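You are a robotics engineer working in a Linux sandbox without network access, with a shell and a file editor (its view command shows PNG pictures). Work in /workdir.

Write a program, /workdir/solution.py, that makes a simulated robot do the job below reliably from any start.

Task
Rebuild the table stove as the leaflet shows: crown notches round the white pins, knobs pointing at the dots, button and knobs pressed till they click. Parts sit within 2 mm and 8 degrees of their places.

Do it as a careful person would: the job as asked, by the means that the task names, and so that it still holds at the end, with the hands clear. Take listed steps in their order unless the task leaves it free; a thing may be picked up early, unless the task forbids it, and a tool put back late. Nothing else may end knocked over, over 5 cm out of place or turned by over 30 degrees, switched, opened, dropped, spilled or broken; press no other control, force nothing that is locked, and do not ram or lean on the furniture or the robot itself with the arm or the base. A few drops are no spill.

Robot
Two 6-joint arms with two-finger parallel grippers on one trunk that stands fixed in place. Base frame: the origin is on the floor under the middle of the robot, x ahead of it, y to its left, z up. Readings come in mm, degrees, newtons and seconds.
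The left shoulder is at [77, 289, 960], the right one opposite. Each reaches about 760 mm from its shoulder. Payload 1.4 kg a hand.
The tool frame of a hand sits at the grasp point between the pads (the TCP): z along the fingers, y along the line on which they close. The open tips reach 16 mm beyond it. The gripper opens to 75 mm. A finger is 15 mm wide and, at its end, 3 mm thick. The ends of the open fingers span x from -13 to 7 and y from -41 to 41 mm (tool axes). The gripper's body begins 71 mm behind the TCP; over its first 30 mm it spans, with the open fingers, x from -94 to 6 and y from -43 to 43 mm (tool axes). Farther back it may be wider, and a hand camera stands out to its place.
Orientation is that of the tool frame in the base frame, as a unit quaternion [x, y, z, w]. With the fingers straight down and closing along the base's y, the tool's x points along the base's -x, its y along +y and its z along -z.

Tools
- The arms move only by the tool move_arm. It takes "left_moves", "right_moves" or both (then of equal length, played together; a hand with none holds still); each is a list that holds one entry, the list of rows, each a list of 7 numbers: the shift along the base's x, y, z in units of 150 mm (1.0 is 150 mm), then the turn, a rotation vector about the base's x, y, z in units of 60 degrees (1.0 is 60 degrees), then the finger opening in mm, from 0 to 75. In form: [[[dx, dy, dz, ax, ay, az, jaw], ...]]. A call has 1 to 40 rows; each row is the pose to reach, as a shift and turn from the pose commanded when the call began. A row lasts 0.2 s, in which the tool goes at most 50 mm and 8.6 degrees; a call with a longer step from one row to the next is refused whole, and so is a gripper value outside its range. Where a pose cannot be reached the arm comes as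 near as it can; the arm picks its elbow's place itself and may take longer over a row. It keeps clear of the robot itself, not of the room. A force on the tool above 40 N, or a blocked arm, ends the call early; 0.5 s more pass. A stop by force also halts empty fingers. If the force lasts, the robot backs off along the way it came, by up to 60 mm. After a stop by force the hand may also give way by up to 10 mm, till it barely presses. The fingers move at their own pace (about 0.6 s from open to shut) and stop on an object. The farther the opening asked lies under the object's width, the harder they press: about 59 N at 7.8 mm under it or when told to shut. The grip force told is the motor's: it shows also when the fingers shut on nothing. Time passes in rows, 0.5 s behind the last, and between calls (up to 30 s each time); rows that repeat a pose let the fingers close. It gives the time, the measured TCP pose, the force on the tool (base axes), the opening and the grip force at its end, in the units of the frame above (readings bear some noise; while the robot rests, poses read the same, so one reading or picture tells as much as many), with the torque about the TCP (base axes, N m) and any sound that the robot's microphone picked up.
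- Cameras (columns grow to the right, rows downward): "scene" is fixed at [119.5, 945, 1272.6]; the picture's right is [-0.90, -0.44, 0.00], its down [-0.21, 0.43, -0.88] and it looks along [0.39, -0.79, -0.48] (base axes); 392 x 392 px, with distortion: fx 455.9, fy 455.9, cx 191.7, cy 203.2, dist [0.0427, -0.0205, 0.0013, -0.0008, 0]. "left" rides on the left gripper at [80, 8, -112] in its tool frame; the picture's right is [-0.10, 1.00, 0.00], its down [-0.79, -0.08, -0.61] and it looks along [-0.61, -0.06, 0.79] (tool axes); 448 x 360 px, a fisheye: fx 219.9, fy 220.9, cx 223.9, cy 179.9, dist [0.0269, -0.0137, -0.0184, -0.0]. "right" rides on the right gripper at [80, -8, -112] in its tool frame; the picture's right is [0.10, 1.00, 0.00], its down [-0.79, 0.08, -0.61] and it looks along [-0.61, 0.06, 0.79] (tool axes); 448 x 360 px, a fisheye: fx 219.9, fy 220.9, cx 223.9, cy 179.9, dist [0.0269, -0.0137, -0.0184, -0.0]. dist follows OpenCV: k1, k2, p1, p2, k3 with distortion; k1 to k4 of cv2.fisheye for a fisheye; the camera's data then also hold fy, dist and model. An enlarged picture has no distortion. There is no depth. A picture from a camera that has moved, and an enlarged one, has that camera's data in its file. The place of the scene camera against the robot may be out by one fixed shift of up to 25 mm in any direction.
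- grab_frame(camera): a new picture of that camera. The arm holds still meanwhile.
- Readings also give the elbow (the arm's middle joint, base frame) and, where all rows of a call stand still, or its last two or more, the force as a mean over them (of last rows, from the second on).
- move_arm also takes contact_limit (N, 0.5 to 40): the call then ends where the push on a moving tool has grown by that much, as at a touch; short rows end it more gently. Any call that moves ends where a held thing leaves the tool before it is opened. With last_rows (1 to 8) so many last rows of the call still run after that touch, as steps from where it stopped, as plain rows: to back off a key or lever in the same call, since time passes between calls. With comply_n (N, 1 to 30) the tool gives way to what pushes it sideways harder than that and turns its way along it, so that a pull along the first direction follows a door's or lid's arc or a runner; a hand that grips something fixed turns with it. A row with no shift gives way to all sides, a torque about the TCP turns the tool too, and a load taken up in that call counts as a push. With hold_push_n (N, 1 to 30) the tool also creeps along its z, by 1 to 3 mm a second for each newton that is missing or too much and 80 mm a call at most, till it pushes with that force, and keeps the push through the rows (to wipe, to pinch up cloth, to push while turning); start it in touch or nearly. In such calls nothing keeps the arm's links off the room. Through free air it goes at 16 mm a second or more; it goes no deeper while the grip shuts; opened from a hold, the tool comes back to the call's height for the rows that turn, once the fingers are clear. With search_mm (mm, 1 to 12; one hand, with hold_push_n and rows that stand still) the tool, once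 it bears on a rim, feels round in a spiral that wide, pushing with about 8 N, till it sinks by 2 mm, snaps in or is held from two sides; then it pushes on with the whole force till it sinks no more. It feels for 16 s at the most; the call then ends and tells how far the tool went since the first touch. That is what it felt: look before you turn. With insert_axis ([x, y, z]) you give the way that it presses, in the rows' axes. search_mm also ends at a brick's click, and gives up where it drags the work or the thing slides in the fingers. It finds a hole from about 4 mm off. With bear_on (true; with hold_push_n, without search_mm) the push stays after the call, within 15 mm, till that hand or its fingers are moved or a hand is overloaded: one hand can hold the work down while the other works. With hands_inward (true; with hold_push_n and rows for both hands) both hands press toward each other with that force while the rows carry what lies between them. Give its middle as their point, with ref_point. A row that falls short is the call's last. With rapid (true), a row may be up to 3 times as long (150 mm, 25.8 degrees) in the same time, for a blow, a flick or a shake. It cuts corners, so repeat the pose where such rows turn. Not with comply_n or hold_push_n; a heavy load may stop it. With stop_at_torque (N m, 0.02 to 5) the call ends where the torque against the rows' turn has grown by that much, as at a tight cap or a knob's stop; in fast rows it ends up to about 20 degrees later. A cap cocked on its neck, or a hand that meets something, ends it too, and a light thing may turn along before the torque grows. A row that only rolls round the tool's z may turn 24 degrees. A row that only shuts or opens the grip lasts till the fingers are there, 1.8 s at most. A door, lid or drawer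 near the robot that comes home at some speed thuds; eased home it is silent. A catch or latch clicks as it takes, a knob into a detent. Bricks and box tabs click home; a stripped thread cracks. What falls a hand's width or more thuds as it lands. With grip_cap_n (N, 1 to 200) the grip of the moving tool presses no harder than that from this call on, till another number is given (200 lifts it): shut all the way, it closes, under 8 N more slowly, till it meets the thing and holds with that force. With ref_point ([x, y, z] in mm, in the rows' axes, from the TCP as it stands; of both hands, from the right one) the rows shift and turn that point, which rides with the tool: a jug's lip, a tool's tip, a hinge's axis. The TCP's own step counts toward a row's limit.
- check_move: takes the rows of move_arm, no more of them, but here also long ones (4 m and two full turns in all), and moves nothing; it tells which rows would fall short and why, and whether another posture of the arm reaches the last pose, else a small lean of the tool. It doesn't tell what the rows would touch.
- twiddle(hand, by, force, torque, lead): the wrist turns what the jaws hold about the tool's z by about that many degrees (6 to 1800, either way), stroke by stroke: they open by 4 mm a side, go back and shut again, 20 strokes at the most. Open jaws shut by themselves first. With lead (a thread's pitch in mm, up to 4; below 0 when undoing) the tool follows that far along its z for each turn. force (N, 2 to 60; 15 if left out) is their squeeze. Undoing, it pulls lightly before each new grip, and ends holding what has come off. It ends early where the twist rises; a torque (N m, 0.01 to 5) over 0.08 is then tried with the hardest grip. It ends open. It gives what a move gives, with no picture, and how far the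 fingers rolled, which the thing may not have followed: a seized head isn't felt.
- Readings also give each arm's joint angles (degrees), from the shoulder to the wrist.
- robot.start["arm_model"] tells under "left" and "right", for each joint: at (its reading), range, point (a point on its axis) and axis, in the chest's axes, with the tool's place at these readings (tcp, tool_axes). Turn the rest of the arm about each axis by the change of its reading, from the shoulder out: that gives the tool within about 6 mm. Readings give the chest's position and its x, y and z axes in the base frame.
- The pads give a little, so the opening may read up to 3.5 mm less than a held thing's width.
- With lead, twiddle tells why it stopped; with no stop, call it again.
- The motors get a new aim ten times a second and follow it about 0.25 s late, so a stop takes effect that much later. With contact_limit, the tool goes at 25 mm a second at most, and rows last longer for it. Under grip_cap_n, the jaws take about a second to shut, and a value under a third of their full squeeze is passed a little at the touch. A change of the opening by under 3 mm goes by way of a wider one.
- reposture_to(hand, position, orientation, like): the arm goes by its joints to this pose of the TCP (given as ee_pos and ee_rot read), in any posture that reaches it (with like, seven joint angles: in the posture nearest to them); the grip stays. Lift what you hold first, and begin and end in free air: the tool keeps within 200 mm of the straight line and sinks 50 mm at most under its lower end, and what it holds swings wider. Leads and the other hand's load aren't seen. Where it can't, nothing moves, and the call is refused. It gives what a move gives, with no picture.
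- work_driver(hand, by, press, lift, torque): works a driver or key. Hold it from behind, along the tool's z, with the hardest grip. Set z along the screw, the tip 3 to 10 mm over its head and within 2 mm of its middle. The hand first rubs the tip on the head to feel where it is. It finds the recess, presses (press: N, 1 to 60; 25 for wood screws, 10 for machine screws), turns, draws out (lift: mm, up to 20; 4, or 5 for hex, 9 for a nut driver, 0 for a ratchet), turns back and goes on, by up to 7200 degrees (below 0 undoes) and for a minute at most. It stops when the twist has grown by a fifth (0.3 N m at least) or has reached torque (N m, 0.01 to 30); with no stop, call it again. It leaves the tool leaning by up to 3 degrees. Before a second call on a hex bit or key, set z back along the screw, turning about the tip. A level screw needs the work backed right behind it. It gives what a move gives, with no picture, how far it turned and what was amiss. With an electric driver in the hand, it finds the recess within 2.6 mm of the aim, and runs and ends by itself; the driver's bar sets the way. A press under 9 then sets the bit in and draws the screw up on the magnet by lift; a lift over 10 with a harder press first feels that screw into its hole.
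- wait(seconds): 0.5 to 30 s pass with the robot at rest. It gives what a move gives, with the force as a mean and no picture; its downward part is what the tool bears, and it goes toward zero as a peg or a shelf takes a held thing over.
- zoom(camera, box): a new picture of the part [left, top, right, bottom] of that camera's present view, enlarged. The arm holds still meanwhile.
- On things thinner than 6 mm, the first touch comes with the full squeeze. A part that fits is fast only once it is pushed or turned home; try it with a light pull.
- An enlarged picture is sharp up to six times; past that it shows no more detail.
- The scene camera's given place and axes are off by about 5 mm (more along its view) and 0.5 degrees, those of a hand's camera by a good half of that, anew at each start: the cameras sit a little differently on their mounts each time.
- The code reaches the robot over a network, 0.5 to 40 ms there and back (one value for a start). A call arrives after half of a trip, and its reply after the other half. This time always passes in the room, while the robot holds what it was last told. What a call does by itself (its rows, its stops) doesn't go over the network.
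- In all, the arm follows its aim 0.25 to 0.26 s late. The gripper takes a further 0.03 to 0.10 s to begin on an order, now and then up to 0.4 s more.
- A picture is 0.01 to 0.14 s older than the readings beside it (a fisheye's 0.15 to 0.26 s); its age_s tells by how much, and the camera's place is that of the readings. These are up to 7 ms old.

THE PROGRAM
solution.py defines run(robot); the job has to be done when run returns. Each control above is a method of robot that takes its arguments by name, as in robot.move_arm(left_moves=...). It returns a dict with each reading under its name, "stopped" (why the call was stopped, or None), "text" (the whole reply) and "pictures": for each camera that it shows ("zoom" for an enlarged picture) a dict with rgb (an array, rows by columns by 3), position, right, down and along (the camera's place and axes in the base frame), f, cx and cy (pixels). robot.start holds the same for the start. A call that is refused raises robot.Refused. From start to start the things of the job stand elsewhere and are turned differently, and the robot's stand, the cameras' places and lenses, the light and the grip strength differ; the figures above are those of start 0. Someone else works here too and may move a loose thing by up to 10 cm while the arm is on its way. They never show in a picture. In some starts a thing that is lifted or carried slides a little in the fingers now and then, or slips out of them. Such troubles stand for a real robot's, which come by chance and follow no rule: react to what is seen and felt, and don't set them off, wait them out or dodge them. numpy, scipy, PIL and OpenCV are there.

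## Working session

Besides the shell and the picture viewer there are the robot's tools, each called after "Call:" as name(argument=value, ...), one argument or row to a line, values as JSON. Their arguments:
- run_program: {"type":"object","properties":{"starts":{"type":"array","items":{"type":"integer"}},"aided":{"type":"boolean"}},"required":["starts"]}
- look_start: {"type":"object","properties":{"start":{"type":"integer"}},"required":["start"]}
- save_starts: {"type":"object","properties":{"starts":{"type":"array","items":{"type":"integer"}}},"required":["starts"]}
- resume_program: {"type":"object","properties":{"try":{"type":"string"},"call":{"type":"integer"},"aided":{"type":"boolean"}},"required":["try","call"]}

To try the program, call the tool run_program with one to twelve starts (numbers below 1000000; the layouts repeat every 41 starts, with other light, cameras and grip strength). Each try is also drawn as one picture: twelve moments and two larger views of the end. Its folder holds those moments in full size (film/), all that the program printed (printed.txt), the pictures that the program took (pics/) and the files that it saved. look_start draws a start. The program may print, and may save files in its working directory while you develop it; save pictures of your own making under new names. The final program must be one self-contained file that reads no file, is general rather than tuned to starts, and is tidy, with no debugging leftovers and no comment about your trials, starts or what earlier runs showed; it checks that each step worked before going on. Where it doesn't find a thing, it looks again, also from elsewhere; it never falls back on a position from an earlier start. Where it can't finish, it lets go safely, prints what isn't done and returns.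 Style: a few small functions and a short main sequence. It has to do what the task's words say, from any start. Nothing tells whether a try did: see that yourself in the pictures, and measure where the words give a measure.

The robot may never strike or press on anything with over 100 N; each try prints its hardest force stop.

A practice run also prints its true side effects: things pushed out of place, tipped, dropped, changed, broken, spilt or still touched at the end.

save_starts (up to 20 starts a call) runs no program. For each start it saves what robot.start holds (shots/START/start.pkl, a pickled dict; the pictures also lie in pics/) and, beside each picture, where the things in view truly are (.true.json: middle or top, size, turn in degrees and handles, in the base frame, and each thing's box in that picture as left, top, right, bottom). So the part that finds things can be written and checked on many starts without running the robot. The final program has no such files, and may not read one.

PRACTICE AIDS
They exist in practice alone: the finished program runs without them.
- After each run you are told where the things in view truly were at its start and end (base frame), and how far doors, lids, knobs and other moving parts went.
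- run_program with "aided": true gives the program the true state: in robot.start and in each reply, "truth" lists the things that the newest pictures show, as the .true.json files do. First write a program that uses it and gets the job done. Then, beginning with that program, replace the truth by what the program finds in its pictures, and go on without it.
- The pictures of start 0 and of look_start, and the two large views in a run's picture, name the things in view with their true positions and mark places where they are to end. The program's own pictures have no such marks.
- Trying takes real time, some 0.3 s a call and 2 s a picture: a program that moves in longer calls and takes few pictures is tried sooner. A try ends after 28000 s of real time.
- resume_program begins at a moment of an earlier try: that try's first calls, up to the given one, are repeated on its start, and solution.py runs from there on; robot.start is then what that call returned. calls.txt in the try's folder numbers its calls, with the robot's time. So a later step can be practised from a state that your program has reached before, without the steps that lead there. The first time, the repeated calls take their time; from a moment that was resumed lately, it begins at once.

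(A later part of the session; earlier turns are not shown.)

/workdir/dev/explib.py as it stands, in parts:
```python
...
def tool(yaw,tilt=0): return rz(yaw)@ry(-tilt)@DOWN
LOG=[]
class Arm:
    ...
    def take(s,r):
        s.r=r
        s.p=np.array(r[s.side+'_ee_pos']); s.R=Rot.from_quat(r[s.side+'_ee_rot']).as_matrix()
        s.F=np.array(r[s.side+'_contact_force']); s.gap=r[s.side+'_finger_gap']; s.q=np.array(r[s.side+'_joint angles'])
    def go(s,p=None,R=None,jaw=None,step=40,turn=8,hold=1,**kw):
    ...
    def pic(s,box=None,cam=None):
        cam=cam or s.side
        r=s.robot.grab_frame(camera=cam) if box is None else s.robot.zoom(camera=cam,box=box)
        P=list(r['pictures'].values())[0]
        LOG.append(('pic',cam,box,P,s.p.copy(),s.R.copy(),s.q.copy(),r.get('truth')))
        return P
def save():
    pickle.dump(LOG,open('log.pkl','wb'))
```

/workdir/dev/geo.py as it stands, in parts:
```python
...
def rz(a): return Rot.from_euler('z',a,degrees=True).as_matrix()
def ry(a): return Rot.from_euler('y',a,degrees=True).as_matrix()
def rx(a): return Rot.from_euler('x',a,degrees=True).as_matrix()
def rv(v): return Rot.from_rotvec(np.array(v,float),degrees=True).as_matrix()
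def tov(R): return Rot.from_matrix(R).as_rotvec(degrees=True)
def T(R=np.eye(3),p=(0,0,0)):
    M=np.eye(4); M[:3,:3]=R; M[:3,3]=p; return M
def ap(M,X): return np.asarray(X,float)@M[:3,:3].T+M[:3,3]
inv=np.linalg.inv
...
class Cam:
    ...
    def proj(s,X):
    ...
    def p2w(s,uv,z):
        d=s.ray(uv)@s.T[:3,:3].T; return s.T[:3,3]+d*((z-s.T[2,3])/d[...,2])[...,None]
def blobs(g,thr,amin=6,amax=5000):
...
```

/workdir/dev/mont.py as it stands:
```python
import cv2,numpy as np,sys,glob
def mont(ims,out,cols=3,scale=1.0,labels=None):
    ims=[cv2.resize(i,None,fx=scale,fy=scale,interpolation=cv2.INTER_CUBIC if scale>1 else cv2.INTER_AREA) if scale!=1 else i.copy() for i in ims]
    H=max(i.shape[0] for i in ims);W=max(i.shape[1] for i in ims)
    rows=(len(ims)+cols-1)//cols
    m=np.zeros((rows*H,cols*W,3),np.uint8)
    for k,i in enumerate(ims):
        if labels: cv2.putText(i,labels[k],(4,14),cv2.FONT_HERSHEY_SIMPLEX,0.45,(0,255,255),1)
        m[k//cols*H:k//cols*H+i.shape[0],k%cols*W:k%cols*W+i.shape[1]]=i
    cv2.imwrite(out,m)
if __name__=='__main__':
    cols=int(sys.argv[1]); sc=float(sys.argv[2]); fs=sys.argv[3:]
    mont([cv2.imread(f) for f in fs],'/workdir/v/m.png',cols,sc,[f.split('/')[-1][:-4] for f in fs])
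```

```bash
cd /workdir; cat > dev/cal1.py <<'EOF'
import sys; sys.path.insert(0,'/workdir/dev')
from geo import *
a=45.25
MODEL=np.array([[sx*a,b+sy*a,2.5] for b in (88,-88) for sx in (1,-1) for sy in (1,-1)]+[[-91,88,0],[-91,-88,0]])
def darkblobs(C):
    g=C.rgb.astype(np.float32).mean(2)
    G=cv2.resize(g,None,fx=3,fy=3,interpolation=cv2.INTER_CUBIC)
    bg=cv2.morphologyEx(G,cv2.MORPH_CLOSE,np.ones((91,91)))
    B=blobs(G/np.maximum(bg,60),0.5,12,9000)
    B[:,:2]=(B[:,:2]-1)/3; B[:,2]/=9
    B=B[(B[:,2]*9>0.5*B[:,3]*B[:,4])]
    return B
def stove_pose(C,S0):
    B=darkblobs(C)
    W=C.p2w(B[:,:2],S0[2,3]); ok=np.linalg.norm(W-S0[:3,3],axis=1)<300; B=B[ok]; W=W[ok]
    M=ap(S0,MODEL); best=None
    for m in M:
        for w in W:
            d=(w-m)[:2]
            if np.linalg.norm(d)>60: continue
            D=np.linalg.norm((M[:,None,:2]+d)-W[None,:,:2],axis=2); sc=np.maximum(0,1-D.min(1)/16).sum()
            if best is None or sc>best[0]: best=(sc,D)
    D=best[1]; ok=D.min(1)<16; uv=B[D.argmin(1),:2]
    X0=inv(C.T)@S0; x=np.zeros(6)
    for it in range(3):
        f=lambda x:(C.proj(ap(X0@T(rv(x[:3]),x[3:]),MODEL[ok]))-uv[ok]).ravel()
        x=least_squares(f,x,loss='soft_l1',f_scale=0.3).x
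        D=np.linalg.norm(C.proj(ap(X0@T(rv(x[:3]),x[3:]),MODEL))[:,None]-B[None,:,:2],axis=2); ok=D.min(1)<(5,2,1.2)[it]; uv=B[D.argmin(1),:2]
        if ok.sum()<5: return None
    return X0@T(rv(x[:3]),x[3:]),ok,uv
if __name__=='__main__':
    L=pickle.load(open('/workdir/runs/006_start26/log.pkl','rb'))
    S0=T(np.eye(3),[485+10+28,130,797]); obs=[]
    for e in L:
        if e[0]=='pic' and e[1]!='scene':
            C=Cam(e[3]); r=stove_pose(C,S0)
            if r is None: print('fail'); continue
            X,ok,uv=r; Ct=S0@inv(X); E=Ct@inv(C.T)
            res=np.linalg.norm(C.proj(ap(X,MODEL[ok]))-uv[ok],axis=1)
            print(e[1][0],ok.sum(),round(res.mean(),2),'dTCP',ap(E,e[4])-e[4],'rot',tov(E[:3,:3]),'tool',e[5].T@tov(E[:3,:3]),e[6])
            obs.append((e,X,ok,uv))
    pickle.dump(obs,open('/workdir/dev/obs1.pkl','wb'))
EOF
python3 dev/cal1.py
```

```text
l 8 0.19 dTCP [19.11  6.49 -7.39] rot [ 1.51  0.54 -1.52] tool [0.05 1.3  1.78] [  4.7  16.2   0.  106.1  28.3  74.1 -25.9]
l 8 0.15 dTCP [23.19  4.46 -4.1 ] rot [ 0.8   0.31 -1.93] tool [0.79 0.84 1.77] [ 11.1  27.3   0.   81.5  63.5  71.9 -66.6]
l 8 0.33 dTCP [20.43  7.41 -6.69] rot [ 1.64  0.15 -1.69] tool [-0.11  1.32  1.95] [ 17.4  32.5   0.   77.2  46.1  76.5 -27.1]
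l 6 0.21 dTCP [ 18.    12.09 -16.3 ] rot [ 2.46  2.49 -2.51] tool [1.75 3.16 2.34] [ 33.9  60.2   0.   25.1  83.9  86.  -31.7]
l 8 0.2 dTCP [13.6   6.17 -5.88] rot [ 2.68  1.56 -1.92] tool [-1.47 -0.42  3.31] [ 32.6  46.3   0.   51.9  69.1 121.8  67.2]
l 8 0.24 dTCP [13.51  5.07 -4.08] rot [ 1.38  1.18 -2.22] tool [-1.58 -0.19  2.39] [16.8 53.6  0.  40.2 83.8 95.1 62.9]
l 8 0.25 dTCP [18.02  9.63 -7.99] rot [ 2.52  0.2  -2.06] tool [-1.17  0.9   2.91] [33.7 34.5  0.  69.3 50.3 97.9 15.5]
l 8 0.19 dTCP [12.92  3.97 -3.32] rot [ 1.38  1.21 -2.16] tool [-1.46  0.15  2.42] [ 9.5 40.9  0.  56.7 76.  96.5 45.4]
l 9 0.21 dTCP [13.98  5.82 -3.98] rot [ 1.45  0.77 -2.45] tool [-1.4   0.15  2.59] [19.7 48.1  0.  41.5 86.4 93.8 42.2]
l 8 0.2 dTCP [20.88  4.7  -6.32] rot [ 1.34  0.24 -1.86] tool [0.38 1.24 1.91] [  9.6  28.9   0.   85.2  45.7  70.3 -42.7]
l 9 0.16 dTCP [17.16  7.45 -7.57] rot [ 1.92  0.73 -1.6 ] tool [-0.57  1.29  2.18] [ 13.    0.7   0.  110.4  38.3  87.3  -4. ]
l 10 0.19 dTCP [15.33  8.6  -7.05] rot [ 2.8   0.57 -2.31] tool [-1.61  0.09  3.3 ] [ 40.1  37.6   0.   62.6  63.1 108.7  46.8]
l 10 0.19 dTCP [13.88  6.99 -6.14] rot [ 2.78  1.23 -2.12] tool [-1.66 -0.45  3.28] [ 36.9  33.3   0.   69.4  66.6 116.   66.7]
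l 9 0.18 dTCP [17.28  8.53 -5.54] rot [ 1.94  0.3  -2.12] tool [-1.22  0.72  2.52] [26.  24.3  0.  77.5 63.8 93.6 12.4]
l 10 0.2 dTCP [13.26  6.45 -5.99] rot [ 2.36  1.41 -1.88] tool [-1.5  -0.13  2.97] [ 26.5  11.    0.   95.9  57.8 114.6  56.2]
l 7 0.17 dTCP [20.01  6.13 -5.08] rot [ 1.28  0.42 -2.1 ] tool [-0.21  1.15  2.21] [ 15.4  17.8   0.   99.9  50.5  84.7 -24.6]
l 10 0.23 dTCP [16.71  8.11 -4.96] rot [ 1.98  0.22 -2.69] tool [-1.31  0.28  3.06] [33.2 49.8  0.  40.5 78.5 96.7 30.6]
l 9 0.2 dTCP [13.64  7.58 -5.86] rot [ 2.21  1.17 -2.07] tool [-1.52  0.33  2.85] [ 25.3  39.2   0.   55.5  69.6 105.6  43.3]
l 7 0.24 dTCP [22.25  5.92 -8.49] rot [ 1.83  0.05 -1.47] tool [0.08 1.58 1.74] [ 17.   17.1   0.  104.4  31.   68.  -35.7]
l 10 0.26 dTCP [17.75  9.64 -7.86] rot [ 2.73  0.25 -2.17] tool [-1.4   0.66  3.13] [ 38.3  29.9   0.   82.4  43.9 102.9  26.9]
l 10 0.28 dTCP [20.26  9.05 -7.62] rot [ 2.22 -0.   -1.84] tool [-0.94  1.28  2.42] [29.  18.7  0.  95.4 42.7 87.6 -5.8]
l 9 0.15 dTCP [18.19  6.35 -3.3 ] rot [ 1.47  0.66 -2.11] tool [-0.69  1.1   2.31] [11.8 34.7  0.  64.5 68.2 88.4 -7. ]
fail
fail
fail
fail
fail
fail
fail
fail
fail
fail
fail
fail
fail
fail
fail
fail
fail
r 10 0.19 dTCP [ 40.88 -21.49   7.41] rot [-3.78  3.83  2.42] tool [-1.67  5.36 -1.81] [51.8 41.   0.  61.8 45.8 91.1  1.8]
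fail
r 9 0.19 dTCP [ 45.31 -16.84   6.62] rot [-3.35  4.24  2.08] tool [ 0.37  5.12 -2.67] [ 48.6  34.8   0.   75.6  42.1 104.5  25. ]
fail
fail
```

```bash
cd /workdir; cat > dev/kin.py <<'EOF'
from geo import *
G0=np.array([60,300,20,960,264,245,60,73.9,166.4,44.])
def fk(side,q,G=G0,frames=False):
    s=1 if side=='left' else -1
    q1,q2,q4,q5,q6,q7=q if len(q)==6 else np.delete(q,2)
    F=[T(rz(-s*q1),[G[0],s*G[1],G[3]])]
    F.append(F[-1]@T(ry(q2),[G[2],0,0]))
    F.append(F[-1]@T(ry(q4-ELB),[0,0,G[4]]))
    F.append(F[-1]@T(ry(q5+ELB-90),[G[5],0,G[6]]))
    F.append(F[-1]@T(rz(s*(q6-90)*S6),[G[7],0,0]))
    F.append(F[-1]@T(rx(-s*q7*S7)))
    Tt=F[-1]@T(np.array([[0,0,1],[0,1,0],[-1,0,0.]]),[G[8],0,-G[9]])
    return (Tt,F) if frames else Tt
ELB=90;S6=1;S7=1
if __name__=='__main__':
    L=pickle.load(open('/workdir/runs/006_start26/log.pkl','rb'))
    D=[(e[1],e[6],e[4],e[5]) for e in L if e[0]=='pic' and e[1]!='scene']
    for S6 in (1,-1):
      for S7 in (1,-1):
        def f(G): return np.concatenate([np.r_[fk(s,q,G)[:3,3]-p,5*tov(fk(s,q,G)[:3,:3]@R.T)] for s,q,p,R in D])
        r=least_squares(f,G0); print(S6,S7,r.x,np.sqrt(np.mean(r.fun**2)))
EOF
cd dev; python3 kin.py
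```

```text
1 1 [ 60.   300.    20.09 960.1  264.02 244.87  59.97  74.25 166.16  43.98] 0.27928718574191774
1 -1 [ 64.74 294.6  -29.15 888.8  270.97 256.23  76.21 107.97  94.16  -6.92] 150.42482465904587
-1 1 [  60.4   299.65   24.63  963.53  262.08  240.45   55.64  401.82 -161.85   42.21] 62.075204039294036
-1 -1 [ 64.63 294.77 -26.5  887.87 269.6  253.21  74.82 294.17 -98.39  -9.9 ] 159.62111003369446
```

```bash
cd /workdir/dev; sed -i 's/G0=np.array.*/G0=np.array([60,300,20,960,264,245,60,74.2,166.2,44.])/' kin.py; sed -i 's/485+10+28/485-10+28/; s/np.linalg.norm(d)>60/np.linalg.norm(d)>75/' cal1.py; python3 cal1.py | tail -22 | cut -c1-150; cat > cal2.py <<'EOF'
from kin import *
obs=pickle.load(open('/workdir/dev/obs1.pkl','rb'))
L=pickle.load(open('/workdir/runs/006_start26/log.pkl','rb'))
def grav(side,q):
    Tt,F=fk(side,q,frames=True)
    ax=[F[0][:3,2],F[1][:3,1],F[2][:3,1],F[3][:3,1],F[4][:3,2],F[5][:3,0]]
    M=[(1,1.3,ap(F[1],[0,0,130])),(2,0.95,ap(F[2],[125,0,55])),(3,0.45,ap(F[3],[55,0,0])),(4,0.35,ap(F[4],[0,0,0])),(5,0.6,ap(F[5],[70,0,0]))]
    return np.array([sum(np.cross(c-F[j][:3,3],[0,0,-9.81*m])@ax[j] for k,m,c in M if k>=j)/1000 for j in range(6)])
prev={}
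last={'left':np.array(L[0][1]['left_joint angles']),'right':np.array(L[0][1]['right_joint angles'])}
dirs={}
for e in L:
    if e[0]=='move':
        q=np.array(e[4][e[1]+'_joint angles']); dirs[tuple(q)]=np.delete(np.sign(q-last[e[1]]),2); last[e[1]]=q
if __name__=='__main__':
  for mode in ['off','off+g','off+g+b','off+g+b+cam']:
    def f(x):
        S=T(rz(x[0]),np.array([503,130,797])+x[1:4]*[1,1,1]); out=[x[:4]*[1,0.5,0.5,0.1]]
        for e,X,ok,uv in obs:
            if ok.sum()<8: continue
            side=e[1]; y=x[4:28] if side=='left' else x[28:]; q=np.delete(e[6],2); C=Cam(e[3])
            dq=y[:6].copy()
            if 'g' in mode: dq+=y[6:12]*grav(side,q)
            if 'b' in mode: dq+=y[12:18]*dirs[tuple(e[6])]
            Tc=fk(side,q+dq)@inv(fk(side,q))@C.T
            if 'cam' in mode: Tc=Tc@T(rv(y[18:21]),y[21:24])
            E=(S@inv(X))@inv(Tc)
            out.append(np.r_[ap(E,S[:3,3])-S[:3,3],3*tov(E[:3,:3])])
        out.append(x[4:]*0.05)
        return np.concatenate(out)
    r=least_squares(f,np.zeros(52)); R=r.fun[4:-48].reshape(-1,6)
    print(mode,'rms',np.sqrt((R**2).mean(0)),len(R)); print(r.x[:4]); print(r.x[4:].reshape(8,6))
  print(np.array([grav(e[1],e[6]) for e,_,_,_ in obs])[:5])
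EOF
python3 cal2.py
```

```text
fail
fail
fail
fail
fail
fail
fail
fail
fail
fail
fail
fail
fail
fail
fail
fail
fail
r 10 0.19 dTCP [ 20.88 -21.49   7.41] rot [-3.78  3.83  2.42] tool [-1.67  5.36 -1.81] [51.8 41.   0.  61.8 45.8 91.1  1.8]
fail
r 9 0.19 dTCP [ 25.31 -16.84   6.62] rot [-3.35  4.24  2.08] tool [ 0.37  5.12 -2.67] [ 48.6  34.8   0.   75.6  42.1 104.5  25. ]
fail
fail
off rms [1.94 1.21 0.88 0.84 0.75 0.65] 21
[-0.29 -1.29  0.05 12.45]
[[ -0.25  -0.32  -1.22   2.7    0.58  -2.94]
 [ -0.    -0.     0.     0.     0.     0.  ]
 [  0.    -0.     0.    -0.    -0.    -0.  ]
 [  0.    -0.     0.    -0.     0.    -0.  ]
 [ -3.65   7.29 -18.46  16.23  -2.96  -4.47]
 [  0.     0.     0.     0.     0.     0.  ]
 [  0.     0.     0.     0.     0.     0.  ]
 [  0.     0.     0.     0.     0.     0.  ]]
off+g rms [1.62 1.11 0.64 0.89 0.69 0.53] 21
[-0.25 -0.99  0.12 14.6 ]
[[-0.25 -0.55 -6.07  3.39  0.63 -2.94]
 [-0.    0.04  0.81 -0.09  0.71  0.  ]
 [ 0.   -0.   -0.   -0.   -0.    0.  ]
 [-0.    0.   -0.   -0.   -0.   -0.  ]
 [-3.82  9.95  2.13  6.67 -3.49 -4.94]
 [-0.   -0.31 -3.72 13.99  5.34  0.  ]
 [ 0.    0.    0.    0.    0.    0.  ]
 [ 0.    0.    0.    0.    0.    0.  ]]
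off+g+b rms [1.46 1.1  0.65 0.79 0.67 0.52] 21
[-0.15 -0.73 -0.01 14.51]
[[-0.22 -0.7  -6.27  3.43  0.69 -2.81]
 [ 0.    0.07  0.82 -0.11  0.68 -0.  ]
 [-0.02  0.03  0.16  0.09  0.01 -0.1 ]
 [-0.   -0.   -0.    0.    0.   -0.  ]
 [-1.94  5.02  1.16  3.18 -1.78 -5.08]
 [ 0.   -0.32 -3.76 14.45  5.55 -0.  ]
 [-1.94 -5.02  1.16 -3.18 -1.78 -0.08]
 [ 0.    0.    0.    0.    0.    0.  ]]
off+g+b+cam rms [0.43 0.53 0.51 0.41 0.35 0.47] 21
[ 0.02 -2.59  0.95  0.95]
[[ 0.06  0.07 -2.08  1.14  0.58 -2.97]
 [ 0.    0.02  0.43  0.24  0.93  0.  ]
 [ 0.01 -0.02  0.03  0.   -0.01 -0.05]
 [-0.46  0.59 -0.31  1.79 -4.1  -0.62]
 [-2.04  4.07  0.09  4.37 -0.09 -2.14]
 [-0.   -0.37 -2.03  3.26  2.84 -0.  ]
 [-2.04 -4.07  0.09 -4.37 -0.09 -0.12]
 [ 0.42  4.69 -0.41  0.29  2.62  2.99]]
[[ 0.    7.36  5.2   0.65  0.1  -0.  ]
 [ 0.    8.45  4.9   0.18  0.13 -0.  ]
 [ 0.    9.42  5.26  0.55  0.09 -0.  ]
 [ 0.   11.38  4.66  0.25  0.03  0.  ]
 [ 0.   10.56  4.96  0.28 -0.21 -0.  ]]
```

```bash
cd /workdir; python3 dev/mont.py 4 0.9 $(ls runs/006_start26/pics/*right.png | sed -n 2,5p)  $(ls runs/006_start26/pics/*left.png | sed -n 2,5p)
```

```text
(no output)
```

View /workdir/v/m.png

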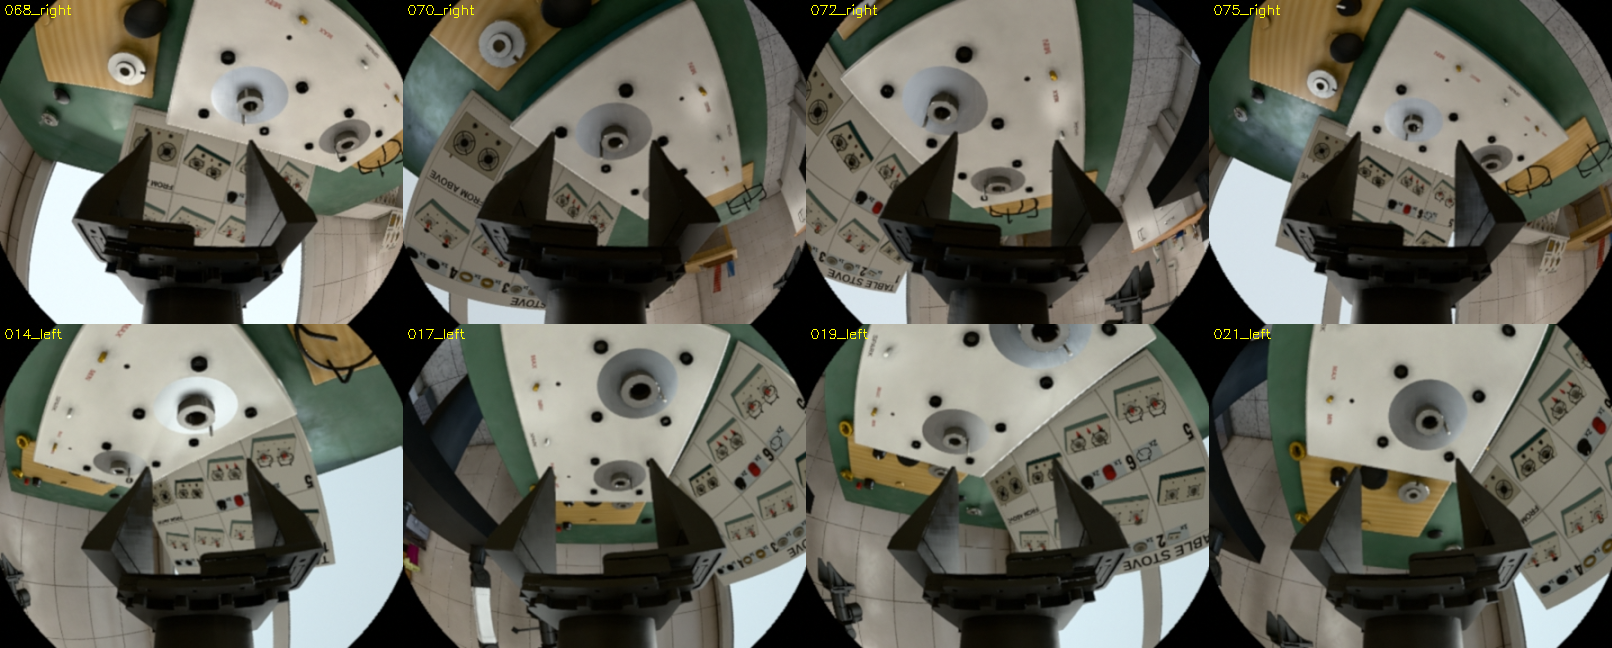

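```bash
cd /workdir/dev; python3 - <<'EOF'
s=open('cal1.py').read()
s=s.replace("C=Cam(e[3]); r=stove_pose(C,S0)","""C=Cam(e[3]); C2=Cam(e[3])
            if e[1]=='right':
                from kin import fk
                q=np.delete(e[6],2); C2.T=fk('right',q+[0,0,0,4.5,0,-2])@inv(fk('right',q))@C.T; C2.T[:3,3]+=[20,-20,0]
            r=stove_pose(C2,S0)""")
open('cal1.py','w').write(s)
EOF
python3 cal1.py | tail -22 | cut -c1-150; python3 cal2.py
```

```text
fail
fail
fail
r 7 0.14 dTCP [  3.74 -32.71 -22.09] rot [-6.75  8.73  1.99] tool [ 1.89 10.58 -3.17] [ 45.6  33.4   0.   64.3  58.  100.5  21.9]
fail
fail
fail
fail
fail
fail
fail
fail
r 8 0.14 dTCP [  0.28 -33.45 -17.31] rot [-4.96  9.12  1.69] tool [-9.03  4.47  3.01] [ 37.2  46.6   0.   51.1  64.4  66.8 -52.2]
fail
fail
fail
fail
r 10 0.19 dTCP [ 20.88 -21.49   7.41] rot [-3.78  3.83  2.42] tool [-1.67  5.36 -1.81] [51.8 41.   0.  61.8 45.8 91.1  1.8]
fail
r 9 0.19 dTCP [ 25.31 -16.84   6.62] rot [-3.35  4.24  2.08] tool [ 0.37  5.12 -2.67] [ 48.6  34.8   0.   75.6  42.1 104.5  25. ]
fail
fail
off rms [2.65 2.9  4.2  3.3  2.6  1.22] 22
[-0.13 -0.38  4.71 17.41]
[[ -0.8   -0.65  -1.8    3.51   0.54  -3.23]
 [ -0.     0.    -0.    -0.    -0.    -0.  ]
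 [ -0.    -0.    -0.    -0.    -0.     0.  ]
 [  0.     0.     0.     0.    -0.    -0.  ]
 [ -2.06  30.43 -64.39  42.08  -0.54  -3.17]
 [  0.     0.     0.     0.     0.     0.  ]
 [  0.     0.     0.     0.     0.     0.  ]
 [  0.     0.     0.     0.     0.     0.  ]]
off+g rms [1.77 1.16 0.83 1.21 0.97 0.78] 22
[-0.58 -2.15  0.58 18.9 ]
[[ -0.24  -1.18  -6.29   3.99   0.61  -3.2 ]
 [  0.     0.07   0.77   0.26   0.91   0.  ]
 [  0.    -0.     0.     0.     0.     0.  ]
 [  0.    -0.    -0.    -0.    -0.     0.  ]
 [ -3.25  -3.55  57.9   21.39  -2.37  -3.8 ]
 [ -0.     1.27 -15.23  -1.73  -0.51   0.  ]
 [  0.     0.     0.     0.     0.     0.  ]
 [  0.     0.     0.     0.     0.     0.  ]]
off+g+b rms [1.43 1.07 0.63 0.77 0.65 0.5 ] 22
[-0.17 -0.8  -0.16 14.44]
[[-0.2  -0.7  -6.25  3.42  0.69 -2.81]
 [ 0.    0.07  0.82 -0.11  0.68  0.  ]
 [-0.02  0.03  0.16  0.09  0.01 -0.1 ]
 [-0.    0.   -0.   -0.   -0.   -0.  ]
 [-3.71 12.91  2.15 11.99 -2.47 -5.1 ]
 [ 0.   -0.27 -4.54 15.1   5.56  0.  ]
 [-0.18  3.46  4.46  6.11 -1.11 -0.05]
 [ 0.    0.    0.    0.    0.    0.  ]]
off+g+b+cam rms [0.42 0.52 0.5  0.4  0.34 0.46] 22
[ 0.01 -2.63  0.91  1.  ]
[[ 0.07  0.06 -2.08  1.15  0.58 -2.97]
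 [ 0.    0.02  0.42  0.25  0.93 -0.  ]
 [ 0.01 -0.02  0.03  0.   -0.01 -0.05]
 [-0.46  0.58 -0.31  1.8  -4.08 -0.63]
 [-3.95 11.07  0.29  9.05 -0.69 -2.72]
 [-0.   -0.42 -2.27  7.03 -1.2   0.  ]
 [ 0.08  2.05  1.01  2.04  0.08 -0.21]
 [-0.48  3.64 -0.14 -0.33  3.83  4.45]]
[[ 0.    7.36  5.2   0.65  0.1  -0.  ]
 [ 0.    8.45  4.9   0.18  0.13 -0.  ]
 [ 0.    9.42  5.26  0.55  0.09 -0.  ]
 [ 0.   11.38  4.66  0.25  0.03  0.  ]
 [ 0.   10.56  4.96  0.28 -0.21 -0.  ]]
```

```bash
cd /workdir/dev; python3 - <<'EOF'
s=open('cal1.py').read()
a=s.index("    W=C.p2w(B[:,:2],S0[2,3])"); b=s.index("    for it in range(3):")
s=s[:a]+"""    best=None; M=ap(S0,MODEL); Mc=M[:,0]+1j*M[:,1]; rays=C.ray(B[:,:2])
    for a in range(-12,13,3):
      for b in range(-12,13,3):
        Rr=rv([a,b,0]); d=rays@(Rr@C.T[:3,:3]).T; W=C.T[:3,3]+d*((S0[2,3]-C.T[2,3])/np.minimum(d[:,2],-.01))[:,None]
        Wc=W[:,0]+1j*W[:,1]; idx=np.where(abs(Wc-Mc.mean())<260)[0]; Wc=Wc[idx]
        for i,j in ((2,3),(0,1),(1,3),(5,7),(4,6),(3,6)):
            k=(Mc[j]-Mc[i])/(Wc[None]-Wc[:,None]+1e-9); u,v=np.where((abs(np.log(k))<0.25)&(abs(Wc-Mc[i])<90)[:,None])
            if len(u)==0: continue
            D=abs((Mc[i]+(Wc[None]-Wc[u,None])*k[u,v][:,None])[:,None,:]-Mc[None,:,None]); sc=np.maximum(0,1-D.min(2)/10).sum(1); n=sc.argmax()
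            if best is None or sc[n]>best[0]: best=(sc[n],D[n],idx,Rr)
    D=best[1]; ok=D.min(1)<10; uv=B[best[2][D.argmin(1)],:2]
    X0=inv(T(best[3]@C.T[:3,:3],C.T[:3,3]))@S0; x=np.zeros(6)
"""+s[b:]
s=s.replace("if e[1]=='right':","if 0:")
open('cal1.py','w').write(s)
EOF
python3 cal1.py | tail -22 | cut -c1-150; python3 cal2.py
```

```text
r 8 0.21 dTCP [  1.99 -28.61 -27.  ] rot [-6.3   9.25  2.26] tool [ 2.99 10.   -4.64] [ 40.9  37.1   0.   68.7  44.3 107.7  29.1]
fail
r 8 0.19 dTCP [  1.99 -36.13 -21.26] rot [-6.49  8.76  2.06] tool [-5.74  9.49  0.47] [ 44.1  49.7   0.   52.   54.   80.8 -20. ]
r 7 0.14 dTCP [  3.74 -32.71 -22.09] rot [-6.75  8.73  1.99] tool [ 1.89 10.58 -3.17] [ 45.6  33.4   0.   64.3  58.  100.5  21.9]
r 7 0.24 dTCP [  7.27 -37.29 -26.55] rot [-7.6   8.12  2.03] tool [-0.01 11.06 -2.32] [49.8 43.7  0.  59.7 46.7 96.3 11.2]
r 8 0.15 dTCP [  2.83 -31.7  -24.89] rot [-5.63  8.93  2.04] tool [-5.41  9.21  1.18] [ 38.9  28.1   0.   91.3  29.1  77.6 -19. ]
r 8 0.09 dTCP [-22.21 -51.22 -58.23] rot [-8.92 12.89  1.86] tool [-11.77   9.84   3.73] [ 38.1  59.    0.   18.9  71.5  72.1 -43.5]
r 6 0.24 dTCP [  1.26 -30.93 -16.61] rot [-6.28  9.48  1.32] tool [ 7.75  6.4  -5.47] [ 42.2  48.9   0.   53.3  65.4 114.3  61.7]
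r 6 0.21 dTCP [  3.1  -33.13 -24.36] rot [-6.31  8.72  2.14] tool [-2.3  10.67 -1.17] [43.5 28.5  0.  90.8 30.6 90.2  0. ]
r 10 0.18 dTCP [  4.91 -31.49 -25.62] rot [-6.95  8.98  1.91] tool [ 4.64  9.02 -5.45] [ 45.4  31.5   0.   73.9  48.8 113.3  39.7]
r 8 0.21 dTCP [  5.5  -38.09 -21.4 ] rot [-7.35  8.52  1.84] tool [ 1.8  10.89 -2.86] [48.8 50.5  0.  52.2 54.8 99.1 20.6]
r 6 0.12 dTCP [  2.34 -34.91 -15.91] rot [-6.01  8.78  1.92] tool [-8.83  6.06  1.48] [ 43.4  46.5   0.   55.2  62.   74.4 -44. ]
r 8 0.14 dTCP [  0.28 -33.45 -17.31] rot [-4.96  9.12  1.69] tool [-9.03  4.47  3.01] [ 37.2  46.6   0.   51.1  64.4  66.8 -52.2]
r 8 0.12 dTCP [  3.03 -33.4  -16.67] rot [-5.9   8.32  1.64] tool [ 2.87  9.66 -2.28] [43.2 45.9  0.  44.5 74.3 96.1 26.8]
r 7 0.13 dTCP [ -0.1  -31.72 -18.45] rot [-5.03  8.97  1.97] tool [-8.74  4.92  3.02] [ 37.6  47.3   0.   59.   53.6  65.4 -48.6]
r 8 0.13 dTCP [  3.17 -34.87 -22.38] rot [-5.87  8.67  2.01] tool [-7.93  6.45  3.04] [ 41.7  47.8   0.   57.   49.3  66.4 -38.9]
r 9 0.1 dTCP [-15.78 -36.74 -41.71] rot [-6.08 12.8   1.76] tool [-10.64   7.92   5.29] [ 32.   49.7   0.   41.7  64.3  64.2 -43.9]
r 10 0.19 dTCP [ 20.88 -21.49   7.41] rot [-3.78  3.83  2.42] tool [-1.67  5.36 -1.81] [51.8 41.   0.  61.8 45.8 91.1  1.8]
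r 7 0.19 dTCP [ -6.83 -43.33 -35.08] rot [-8.64 10.92  1.76] tool [ 5.45 12.69 -2.56] [43.9 53.2  0.  37.9 71.6 95.4 30.8]
r 9 0.19 dTCP [ 25.31 -16.84   6.62] rot [-3.35  4.24  2.08] tool [ 0.37  5.12 -2.67] [ 48.6  34.8   0.   75.6  42.1 104.5  25. ]
r 6 0.14 dTCP [ -8.18 -41.18 -37.48] rot [-8.97 11.37  2.07] tool [ 0.2  14.43 -2.36] [44.8 49.1  0.  38.8 68.9 94.4 10.1]
r 7 0.34 dTCP [  8.15 -39.4  -30.31] rot [-7.94  7.31  2.11] tool [-3.85 10.3   0.23] [ 51.9  47.4   0.   51.8  45.8  82.2 -10.5]
off rms [ 8.02  6.14 11.    4.94  4.49  1.55] 31
[-1.1  -2.11  4.71 23.7 ]
[[ -0.71  -1.18  -2.37   4.48   0.44  -3.92]
 [  0.    -0.     0.     0.     0.    -0.  ]
 [ -0.    -0.    -0.    -0.    -0.    -0.  ]
 [  0.    -0.     0.    -0.     0.     0.  ]
 [ -1.53  12.95 -26.6   24.73  -0.21  -1.74]
 [  0.     0.     0.     0.     0.     0.  ]
 [  0.     0.     0.     0.     0.     0.  ]
 [  0.     0.     0.     0.     0.     0.  ]]
off+g rms [6.8  5.39 9.65 3.29 3.66 0.95] 31
[-1.79 -5.19 -4.33 18.32]
[[  0.46  -1.68  -5.74   3.7    0.55  -3.61]
 [ -0.     0.1    0.76   0.33   1.08   0.  ]
 [ -0.    -0.     0.    -0.    -0.     0.  ]
 [  0.     0.    -0.     0.    -0.     0.  ]
 [ -2.37   3.89  51.91   9.84  -0.91  -2.02]
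 [ -0.     0.17 -12.15  11.29  -1.07   0.  ]
 [  0.     0.     0.     0.     0.     0.  ]
 [  0.     0.     0.     0.     0.     0.  ]]
off+g+b rms [5.76 4.71 7.3  2.28 2.95 1.78] 31
[-2.87 -6.62 -6.85 16.12]
[[  0.82  -2.06  -4.85   3.03   0.47  -4.2 ]
 [  0.     0.13   0.7    0.68   0.46  -0.  ]
 [ -0.02  -0.02   0.07   0.11  -0.11  -0.05]
 [  0.     0.    -0.    -0.    -0.     0.  ]
 [ -2.3    5.35  47.     5.74  -0.95  -0.7 ]
 [ -0.    -0.16 -10.49  14.42  -1.44   0.  ]
 [ -0.18   0.78  -0.59   0.42  -0.08  -0.76]
 [  0.     0.     0.     0.     0.     0.  ]]
off+g+b+cam rms [4.04 3.45 7.14 2.41 2.34 1.21] 31
[  0.5   -0.64   0.71 -15.86]
[[ -0.03   1.1   -1.22  -0.29   0.49  -3.43]
 [  0.    -0.02   0.44   0.46   2.9   -0.  ]
 [  0.     0.     0.04  -0.02  -0.    -0.04]
 [ -0.72   1.26  -0.8   -0.51 -11.12   4.62]
 [ -2.97  12.52  39.07   2.41   1.46   3.82]
 [ -0.    -0.46  -8.96  12.67   3.15  -0.  ]
 [ -0.16   0.5   -0.92   0.34  -0.15  -0.69]
 [ -0.26   8.77  -3.86 -18.38  -1.8    0.39]]
[[ 0.    7.36  5.2   0.65  0.1  -0.  ]
 [ 0.    8.45  4.9   0.18  0.13 -0.  ]
 [ 0.    9.42  5.26  0.55  0.09 -0.  ]
 [ 0.   11.38  4.66  0.25  0.03  0.  ]
 [ 0.   10.56  4.96  0.28 -0.21 -0.  ]]
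```

```bash
cd /workdir; cat > dev/e3.py <<'EOF'
def run(robot):
    L=Arm(robot,'left'); R=Arm(robot,'right')
    LOG.append(('start',{k:v for k,v in robot.start.items()}))
    L.go([220,480,1000],tool(45))
    def w(t):
        r=robot.wait(seconds=t); R.take(r); LOG.append(('move','right',R.cp,R.cR,{k:v for k,v in r.items() if k!='pictures'}))
    p=[425,60,930]
    R.go(p,tool(45,25),hold=0); R.pic(); w(0.5); R.pic(); w(2); R.pic()
    R.go(p,tool(45,38),hold=0); R.pic(); w(1); R.pic()
    R.go(p,tool(45,25),hold=0); R.pic(); w(1); R.pic()
    R.go(p,tool(45,14),hold=0); R.pic(); w(0.5); R.pic(); w(2); R.pic()
    R.go(p,tool(45,25),hold=0,turn=2); R.pic(); w(1); R.pic()
    for d in ([0,0,30],[0,0,-30],[20,20,0],[-20,-20,0],[20,-20,0],[-20,20,0]):
        R.go(np.add(p,d)); R.go(p,step=8,hold=3); R.pic()
    for z in (925,920,915,910,905,900):
        R.go([425,60,z],hold=0); R.pic()
    save()
EOF
cat dev/explib.py dev/e3.py > solution.py
cat > dev/cal3.py <<'EOF'
import sys; sys.path.insert(0,'/workdir/dev')
from cal1 import *
L=pickle.load(open(sys.argv[1]+'/log.pkl','rb'))
st=[t for t in L[0][1]['truth'] if t['name']=='table stove'][0]
Rs=rz(st['yaw']+90); S0=T(Rs,np.array([*st['centre'][:2],797])+Rs@[16,0,0])
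for e in L:
    if e[0]=='move': m=e
    if e[0]=='pic' and e[1]!='scene':
        C=Cam(e[3]); r=stove_pose(C,S0)
        if r is None: print('fail'); continue
        X,ok,uv=r; Ct=S0@inv(X); E=Ct@inv(C.T)
        print(e[1][0],m[4]['clock'],ok.sum(),'read-cmd',e[4]-m[2],e[5].T@tov(e[5]@m[3].T),'true-read',ap(E,e[4])-e[4],e[5].T@tov(E[:3,:3]),np.delete(e[6],2))
EOF
```

```text
(no output)
```

Call:
run_program(
  starts=[26],
  aided=true,
)

```text
start 26: the program ran to its end; ended at 43 s after 55 calls; force stops 5, the hardest at 50 N; side effects: st base is still touched; picture: runs/007_start26/film.png
truly, at the start (base frame, mm): table stove middle [485.0, 130.0, 784.0], turned -90.0 degrees; large burner crown middle [535.0, -122.0, 761.0], turned 0.0 degrees; large flame ring middle [301.0, -296.0, 750.0], turned -164.0 degrees; large stove cap middle [457.0, -103.0, 760.0], turned -167.0 degrees; stove pan support middle [526.0, 416.0, 775.0], turned 104.0 degrees; small burner crown middle [723.0, -340.0, 753.0], turned 130.0 degrees; small flame ring middle [317.0, -85.0, 751.0], turned -17.0 degrees; small stove cap middle [643.0, -280.0, 746.0], turned 91.0 degrees; stove pan support middle [332.0, 525.0, 771.0], turned 45.0 degrees; stove knob middle [395.0, -124.0, 758.0], turned -175.0 degrees; stove knob middle [372.0, -299.0, 758.0], turned -77.0 degrees; spark button middle [336.0, -354.0, 748.0], turned -61.0 degrees; burner board middle [460.0, -195.0, 747.0], turned -90.0 degrees
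truly, at the end (base frame, mm): table stove middle [485.0, 130.0, 784.0], turned -90.0 degrees; large burner crown middle [535.0, -122.0, 761.0], turned 0.0 degrees; large flame ring middle [301.0, -296.0, 750.0], turned -164.0 degrees; large stove cap middle [457.0, -103.0, 760.0], turned -167.0 degrees; stove pan support middle [526.0, 416.0, 775.0], turned 104.0 degrees; small burner crown middle [723.0, -340.0, 753.0], turned 130.0 degrees; small flame ring middle [317.0, -85.0, 751.0], turned -17.0 degrees; small stove cap middle [643.0, -280.0, 746.0], turned 91.0 degrees; stove pan support middle [332.0, 525.0, 771.0], turned 45.0 degrees; stove knob middle [395.0, -124.0, 758.0], turned -175.0 degrees; stove knob middle [372.0, -299.0, 758.0], turned -77.0 degrees; spark button middle [336.0, -354.0, 748.0], turned -61.0 degrees; burner board middle [460.0, -195.0, 747.0], turned -90.0 degrees; stove leaflet middle [736.0, 87.0, 873.0], turned -92.0 degrees; support board middle [463.0, 440.0, 744.0], turned -92.0 degrees
 0.0, 31.3, 58.8, 92.1, -0.2]
right_elbow: [244.4, -116.2, 1065.2]
right hand out of reach, approached as far as the arm can: row 1 (row 1: the arm can't take that pose from this posture; short by 14.0 mm and 0.0 degrees)
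right joints allow a turn about the tool's z of: [120.0, -120.0]
chest position: [0.1, -0.0, 960.1]
chest axes: [[1.0, 0.0, -0.0001], [0.0, 1.0, 0.0], [0.0001, 0.0, 1.0]]
stops so far: 5, the hardest at 50 N
stopped in row 2 (right hand): the force on the tool passed its limit at 50 N (the readings are from after the stop); the commanded pose is now the measured one
right cmd [425.  60. 930.] err [ 21.8  12.7 -65.7] [-2.19 -0.66 -1.39] F [3.5 3.5 0. ] q [44.6 52.2  0.  56.1 47.8 92.2  0. ] gap 74.9 stop None
right cmd [405.  40. 930.] err [ 26.   16.8 -62.3] [-1.42 -1.36 -1.29] F [ 2.2  2.3 -0.7] q [44.6 44.4  0.  69.6 41.  92.2  0. ] gap 74.9 stop None
right cmd [425.  60. 930.] err [ 25.9  16.6 -62.1] [-1.2  -1.66 -1.15] F [-3.1 -2.1 -1.1] q [44.6 52.   0.  56.  46.7 92.1 -0.2] gap 74.9 stop None
right cmd [445.  40. 930.] err [ 25.8  16.6 -61.6] [-0.92 -1.69 -1.17] F [-2.9 -3.2 -0.8] q [41.4 52.1  0.  55.7 46.6 90.7 -3. ] gap 74.9 stop None
right cmd [425.  60. 930.] err [ 22.9  15.3 -65.7] [-1.46 -0.92 -0.75] F [ 1.3  2.8 -0.1] q [44.6 52.1  0.  56.5 46.8 91.7 -0.4] gap 74.9 stop None
right cmd [405.  80. 930.] err [ 23.3  14.9 -64.8] [-1.46 -0.92 -0.75] F [2.6 3.9 0.5] q [47.8 52.3  0.  55.9 47.3 93.   2.5] gap 74.9 stop None
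right cmd [425.  60. 930.] err [ 24.8  16.3 -63.4] [-1.29 -1.45 -1.13] F [-3.  -2.3 -0.3] q [44.6 52.   0.  56.3 46.6 92.1  0. ] gap 74.9 stop None
right cmd [425.  60. 925.] err [ 23.4  16.1 -63.1] [-1.42 -1.36 -1.29] F [-0.8 -2.   0.2] q [44.7 52.1  0.  57.1 45.9 92.2  0. ] gap 74.9 stop None
right cmd [425.  60. 920.] err [ 24.3  15.6 -63.1] [-1.48 -1.26 -1.17] F [-0.4  1.   0.8] q [44.6 52.2  0.  58.  44.8 92.1  0. ] gap 74.9 stop None
right cmd [425.  60. 915.] err [ 24.   14.9 -63.7] [-1.46 -1.26 -1.28] F [ 3.6  4.4 -0.6] q [44.6 52.3  0.  59.2 43.6 92.1  0. ] gap 74.9 stop None
right cmd [425.  60. 910.] err [ 24.9  14.5 -63.3] [-1.48 -1.29 -1.13] F [0.  0.9 0.2] q [44.5 52.6  0.  59.7 42.8 92.1 -0.2] gap 74.9 stop None
right cmd [425.  60. 905.] err [ 23.8  15.3 -63.8] [-1.48 -1.29 -1.13] F [0.2 1.7 0.4] q [44.6 52.8  0.  60.5 41.8 92.1 -0.1] gap 74.9 stop None
right cmd [425.  60. 900.] err [ 24.1  15.3 -61.8] [-1.23 -1.31 -1.1 ] F [0.8 1.4 5.8] q [44.6 52.9  0.  61.1 41.  91.9 -0.1] gap 74.8 stop None
```

```bash
cd /workdir; python3 dev/cal3.py $(ls -d runs/* | tail -1) | sed 's/  */ /g'
```

```text
r 4.7 7 read-cmd [0.7 0.8 0.9] [ 0.11 -0.49 0.26] true-read [ 0.48 -36.64 -22.66] [-2.08 11.07 -0.97] [44.6 42.4 58.6 53.5 90. -0.1]
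r 5.8 6 read-cmd [1.1 0.8 1.1] [ 0.13 -0.5 0.36] true-read [ 1.91 -35.22 -21.59] [-2.16 10.89 -1.12] [44.6 42.4 58.6 53.5 90. -0.1]
r 8.4 7 read-cmd [1.2 0.8 1.1] [ 0.11 -0.49 0.26] true-read [ 1.67 -34.9 -21.68] [-2.05 10.88 -1.07] [44.6 42.4 58.6 53.5 90. -0.1]
r 9.4 8 read-cmd [1.4 0.8 1.8] [ 0.1 -0.11 -0.08] true-read [ 5.98 -28.95 -25.11] [-2.18 10.26 -1.39] [44.6 29.9 83.1 28.9 89.9 -0.4]
r 10.9 7 read-cmd [0.4 0.4 0.4] [ 0.13 0.16 -0.04] true-read [ 2.62 -32.03 -31.01] [-2.33 10.84 -1.26] [44.6 29.9 83.3 28.9 90. -0.4]
r 11.9 7 read-cmd [-1.3 1. -1.8] [-0.57 -0.23 -0.07] true-read [ 0.27 -36.08 -25.31] [-2.2 11.03 -0.82] [44.6 42.4 59.2 53.2 89.2 -0.4]
r 13.5 7 read-cmd [-0.1 1.8 0.3] [-0.57 -0.49 0.04] true-read [ 1.99 -35.05 -21.44] [-2.24 10.81 -0.94] [44.5 42.4 58.8 53.3 89.2 -0.4]
r 14.7 6 read-cmd [33.6 33.5 10.6] [ -0.25 -13.26 -0.23] true-read [-21.61 -59.3 -50.97] [-2.07 16.36 -1.02] [44.5 62.7 19.4 70.6 89.6 -0.6]Traceback (most recent call last):
  File "/workdir/dev/cal3.py", line 9, in <module>
    C=Cam(e[3]); r=stove_pose(C,S0)
                   ~~~~~~~~~~^^^^^^
  File "/workdir/dev/cal1.py", line 25, in stove_pose
    D=best[1]; ok=D.min(1)<10; uv=B[best[2][D.argmin(1)],:2]
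      ~~~~^^^
TypeError: 'NoneType' object is not subscriptable
```

```bash
cd /workdir; grep -v -E '^(left|right)_|^chest|joints allow' runs/007_start26/printed.txt | head -24 | cut -c1-260; python3 dev/mont.py 4 1.0 runs/007_start26/film/0[0-7]*.png
```

```text
left cmd [ 220.  480. 1000.] err [-0.2 -0.4 -0.2] [ 0.15 -0.06  0.03] F [-1.6 -0.4 -0.9] q [-47.8   2.6   0.   97.4  79.8  90.1  -2.8] gap 75.2 stop None
right cmd [425.  60. 930.] err [0.7 0.8 0.9] [ 0.35 -0.34 -0.28] F [-3.4 -3.  -0.8] q [44.6 42.4  0.  58.6 53.5 90.  -0.1] gap 74.8 stop None
right cmd [425.  60. 930.] err [1.4 0.8 1.8] [-0.01 -0.17  0.  ] F [ 1.   0.4 -0.3] q [44.6 29.9  0.  83.1 28.9 89.9 -0.4] gap 74.8 stop None
right cmd [425.  60. 930.] err [-1.3  1.  -1.8] [0.51 0.18 0.3 ] F [-0.9 -0.8 -1.4] q [44.6 42.4  0.  59.2 53.2 89.2 -0.4] gap 74.8 stop None
right cmd [425.  60. 930.] err [33.6 33.5 10.6] [ 9.51 -9.24  0.29] F [-1.6 -2.3 -1.7] q [44.5 62.7  0.  19.4 70.6 89.6 -0.6] gap 74.8 stop None
right cmd [425.  60. 930.] err [ 33.4  26.3 -53.6] [-3.61  0.75 -1.05] F [ 2.6  3.2 -0.5] q [44.8 63.8  0.  31.2 63.1 92.1 -0.1] gap 74.8 stop stopped in row 1 (right hand): the force on the tool passed its limit at 40 N (the readings are from after the stop);
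clock: 17.9
stops so far: 3, the hardest at 40 N
stopped in row 1 (right hand): the force on the tool passed its limit at 40 N (the readings are from after the stop); the commanded pose is now the measured one
right cmd [425.  60. 960.] err [ 28.6  21.2 -95.9] [-5.32  2.18 -1.12] F [2.9 2.7 0.9] q [44.8 64.2  0.  32.6 63.4 92.4  0. ] gap 74.8 stop stopped in row 2 (right hand): the force on the tool passed its limit at 40 N (the readings are from after the stop); th
clock: 20.4
right hand out of reach, approached as far as the arm can: row 1 (row 1: the arm can't take that pose from this posture; short by 7.0 mm and 0.0 degrees)
stops so far: 4, the hardest at 40 N
stopped in row 2 (right hand): the force on the tool passed its limit at 40 N (the readings are from after the stop); the commanded pose is now the measured one
right cmd [425.  60. 930.] err [ 27.8  20.8 -94.2] [-5.25  2.6  -1.09] F [4.7 2.6 6.3] q [44.7 63.3  0.  40.8 56.3 92.1  0. ] gap 74.7 stop None
right cmd [425.  60. 900.] err [ 24.   17.6 -73.9] [-5.34  2.81 -1.07] F [-0.6 -1.7 30. ] q [44.7 62.1  0.  45.4 53.4 91.9  0. ] gap 74.8 stop None
right cmd [425.  60. 930.] err [ 25.8  19.4 -95. ] [-5.35  2.77 -0.92] F [-3.3 -1.8  2. ] q [44.7 63.   0.  41.6 56.3 91.9  0. ] gap 74.9 stop None
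right cmd [445.  80. 930.] err [ 24.   15.3 -71.2] [-2.13 -0.66 -1.12] F [-2.5 -1.7 -4.1] q [44.6 65.9  0.  31.3 58.8 92.1 -0.2] gap 74.9 stop stopped in row 2 (right hand): the force on the tool passed its limit at 50 N (the readings are from after the stop);
clock: 27.3
right hand out of reach, approached as far as the arm can: row 1 (row 1: the arm can't take that pose from this posture; short by 14.0 mm and 0.0 degrees)
stops so far: 5, the hardest at 50 N
stopped in row 2 (right hand): the force on the tool passed its limit at 50 N (the readings are from after the stop); the commanded pose is now the measured one
right cmd [425.  60. 930.] err [ 21.8  12.7 -65.7] [-2.19 -0.66 -1.39] F [3.5 3.5 0. ] q [44.6 52.2  0.  56.1 47.8 92.2  0. ] gap 74.9 stop None
right cmd [405.  40. 930.] err [ 26.   16.8 -62.3] [-1.42 -1.36 -1.29] F [ 2.2  2.3 -0.7] q [44.6 44.4  0.  69.6 41.  92.2  0. ] gap 74.9 stop None
```

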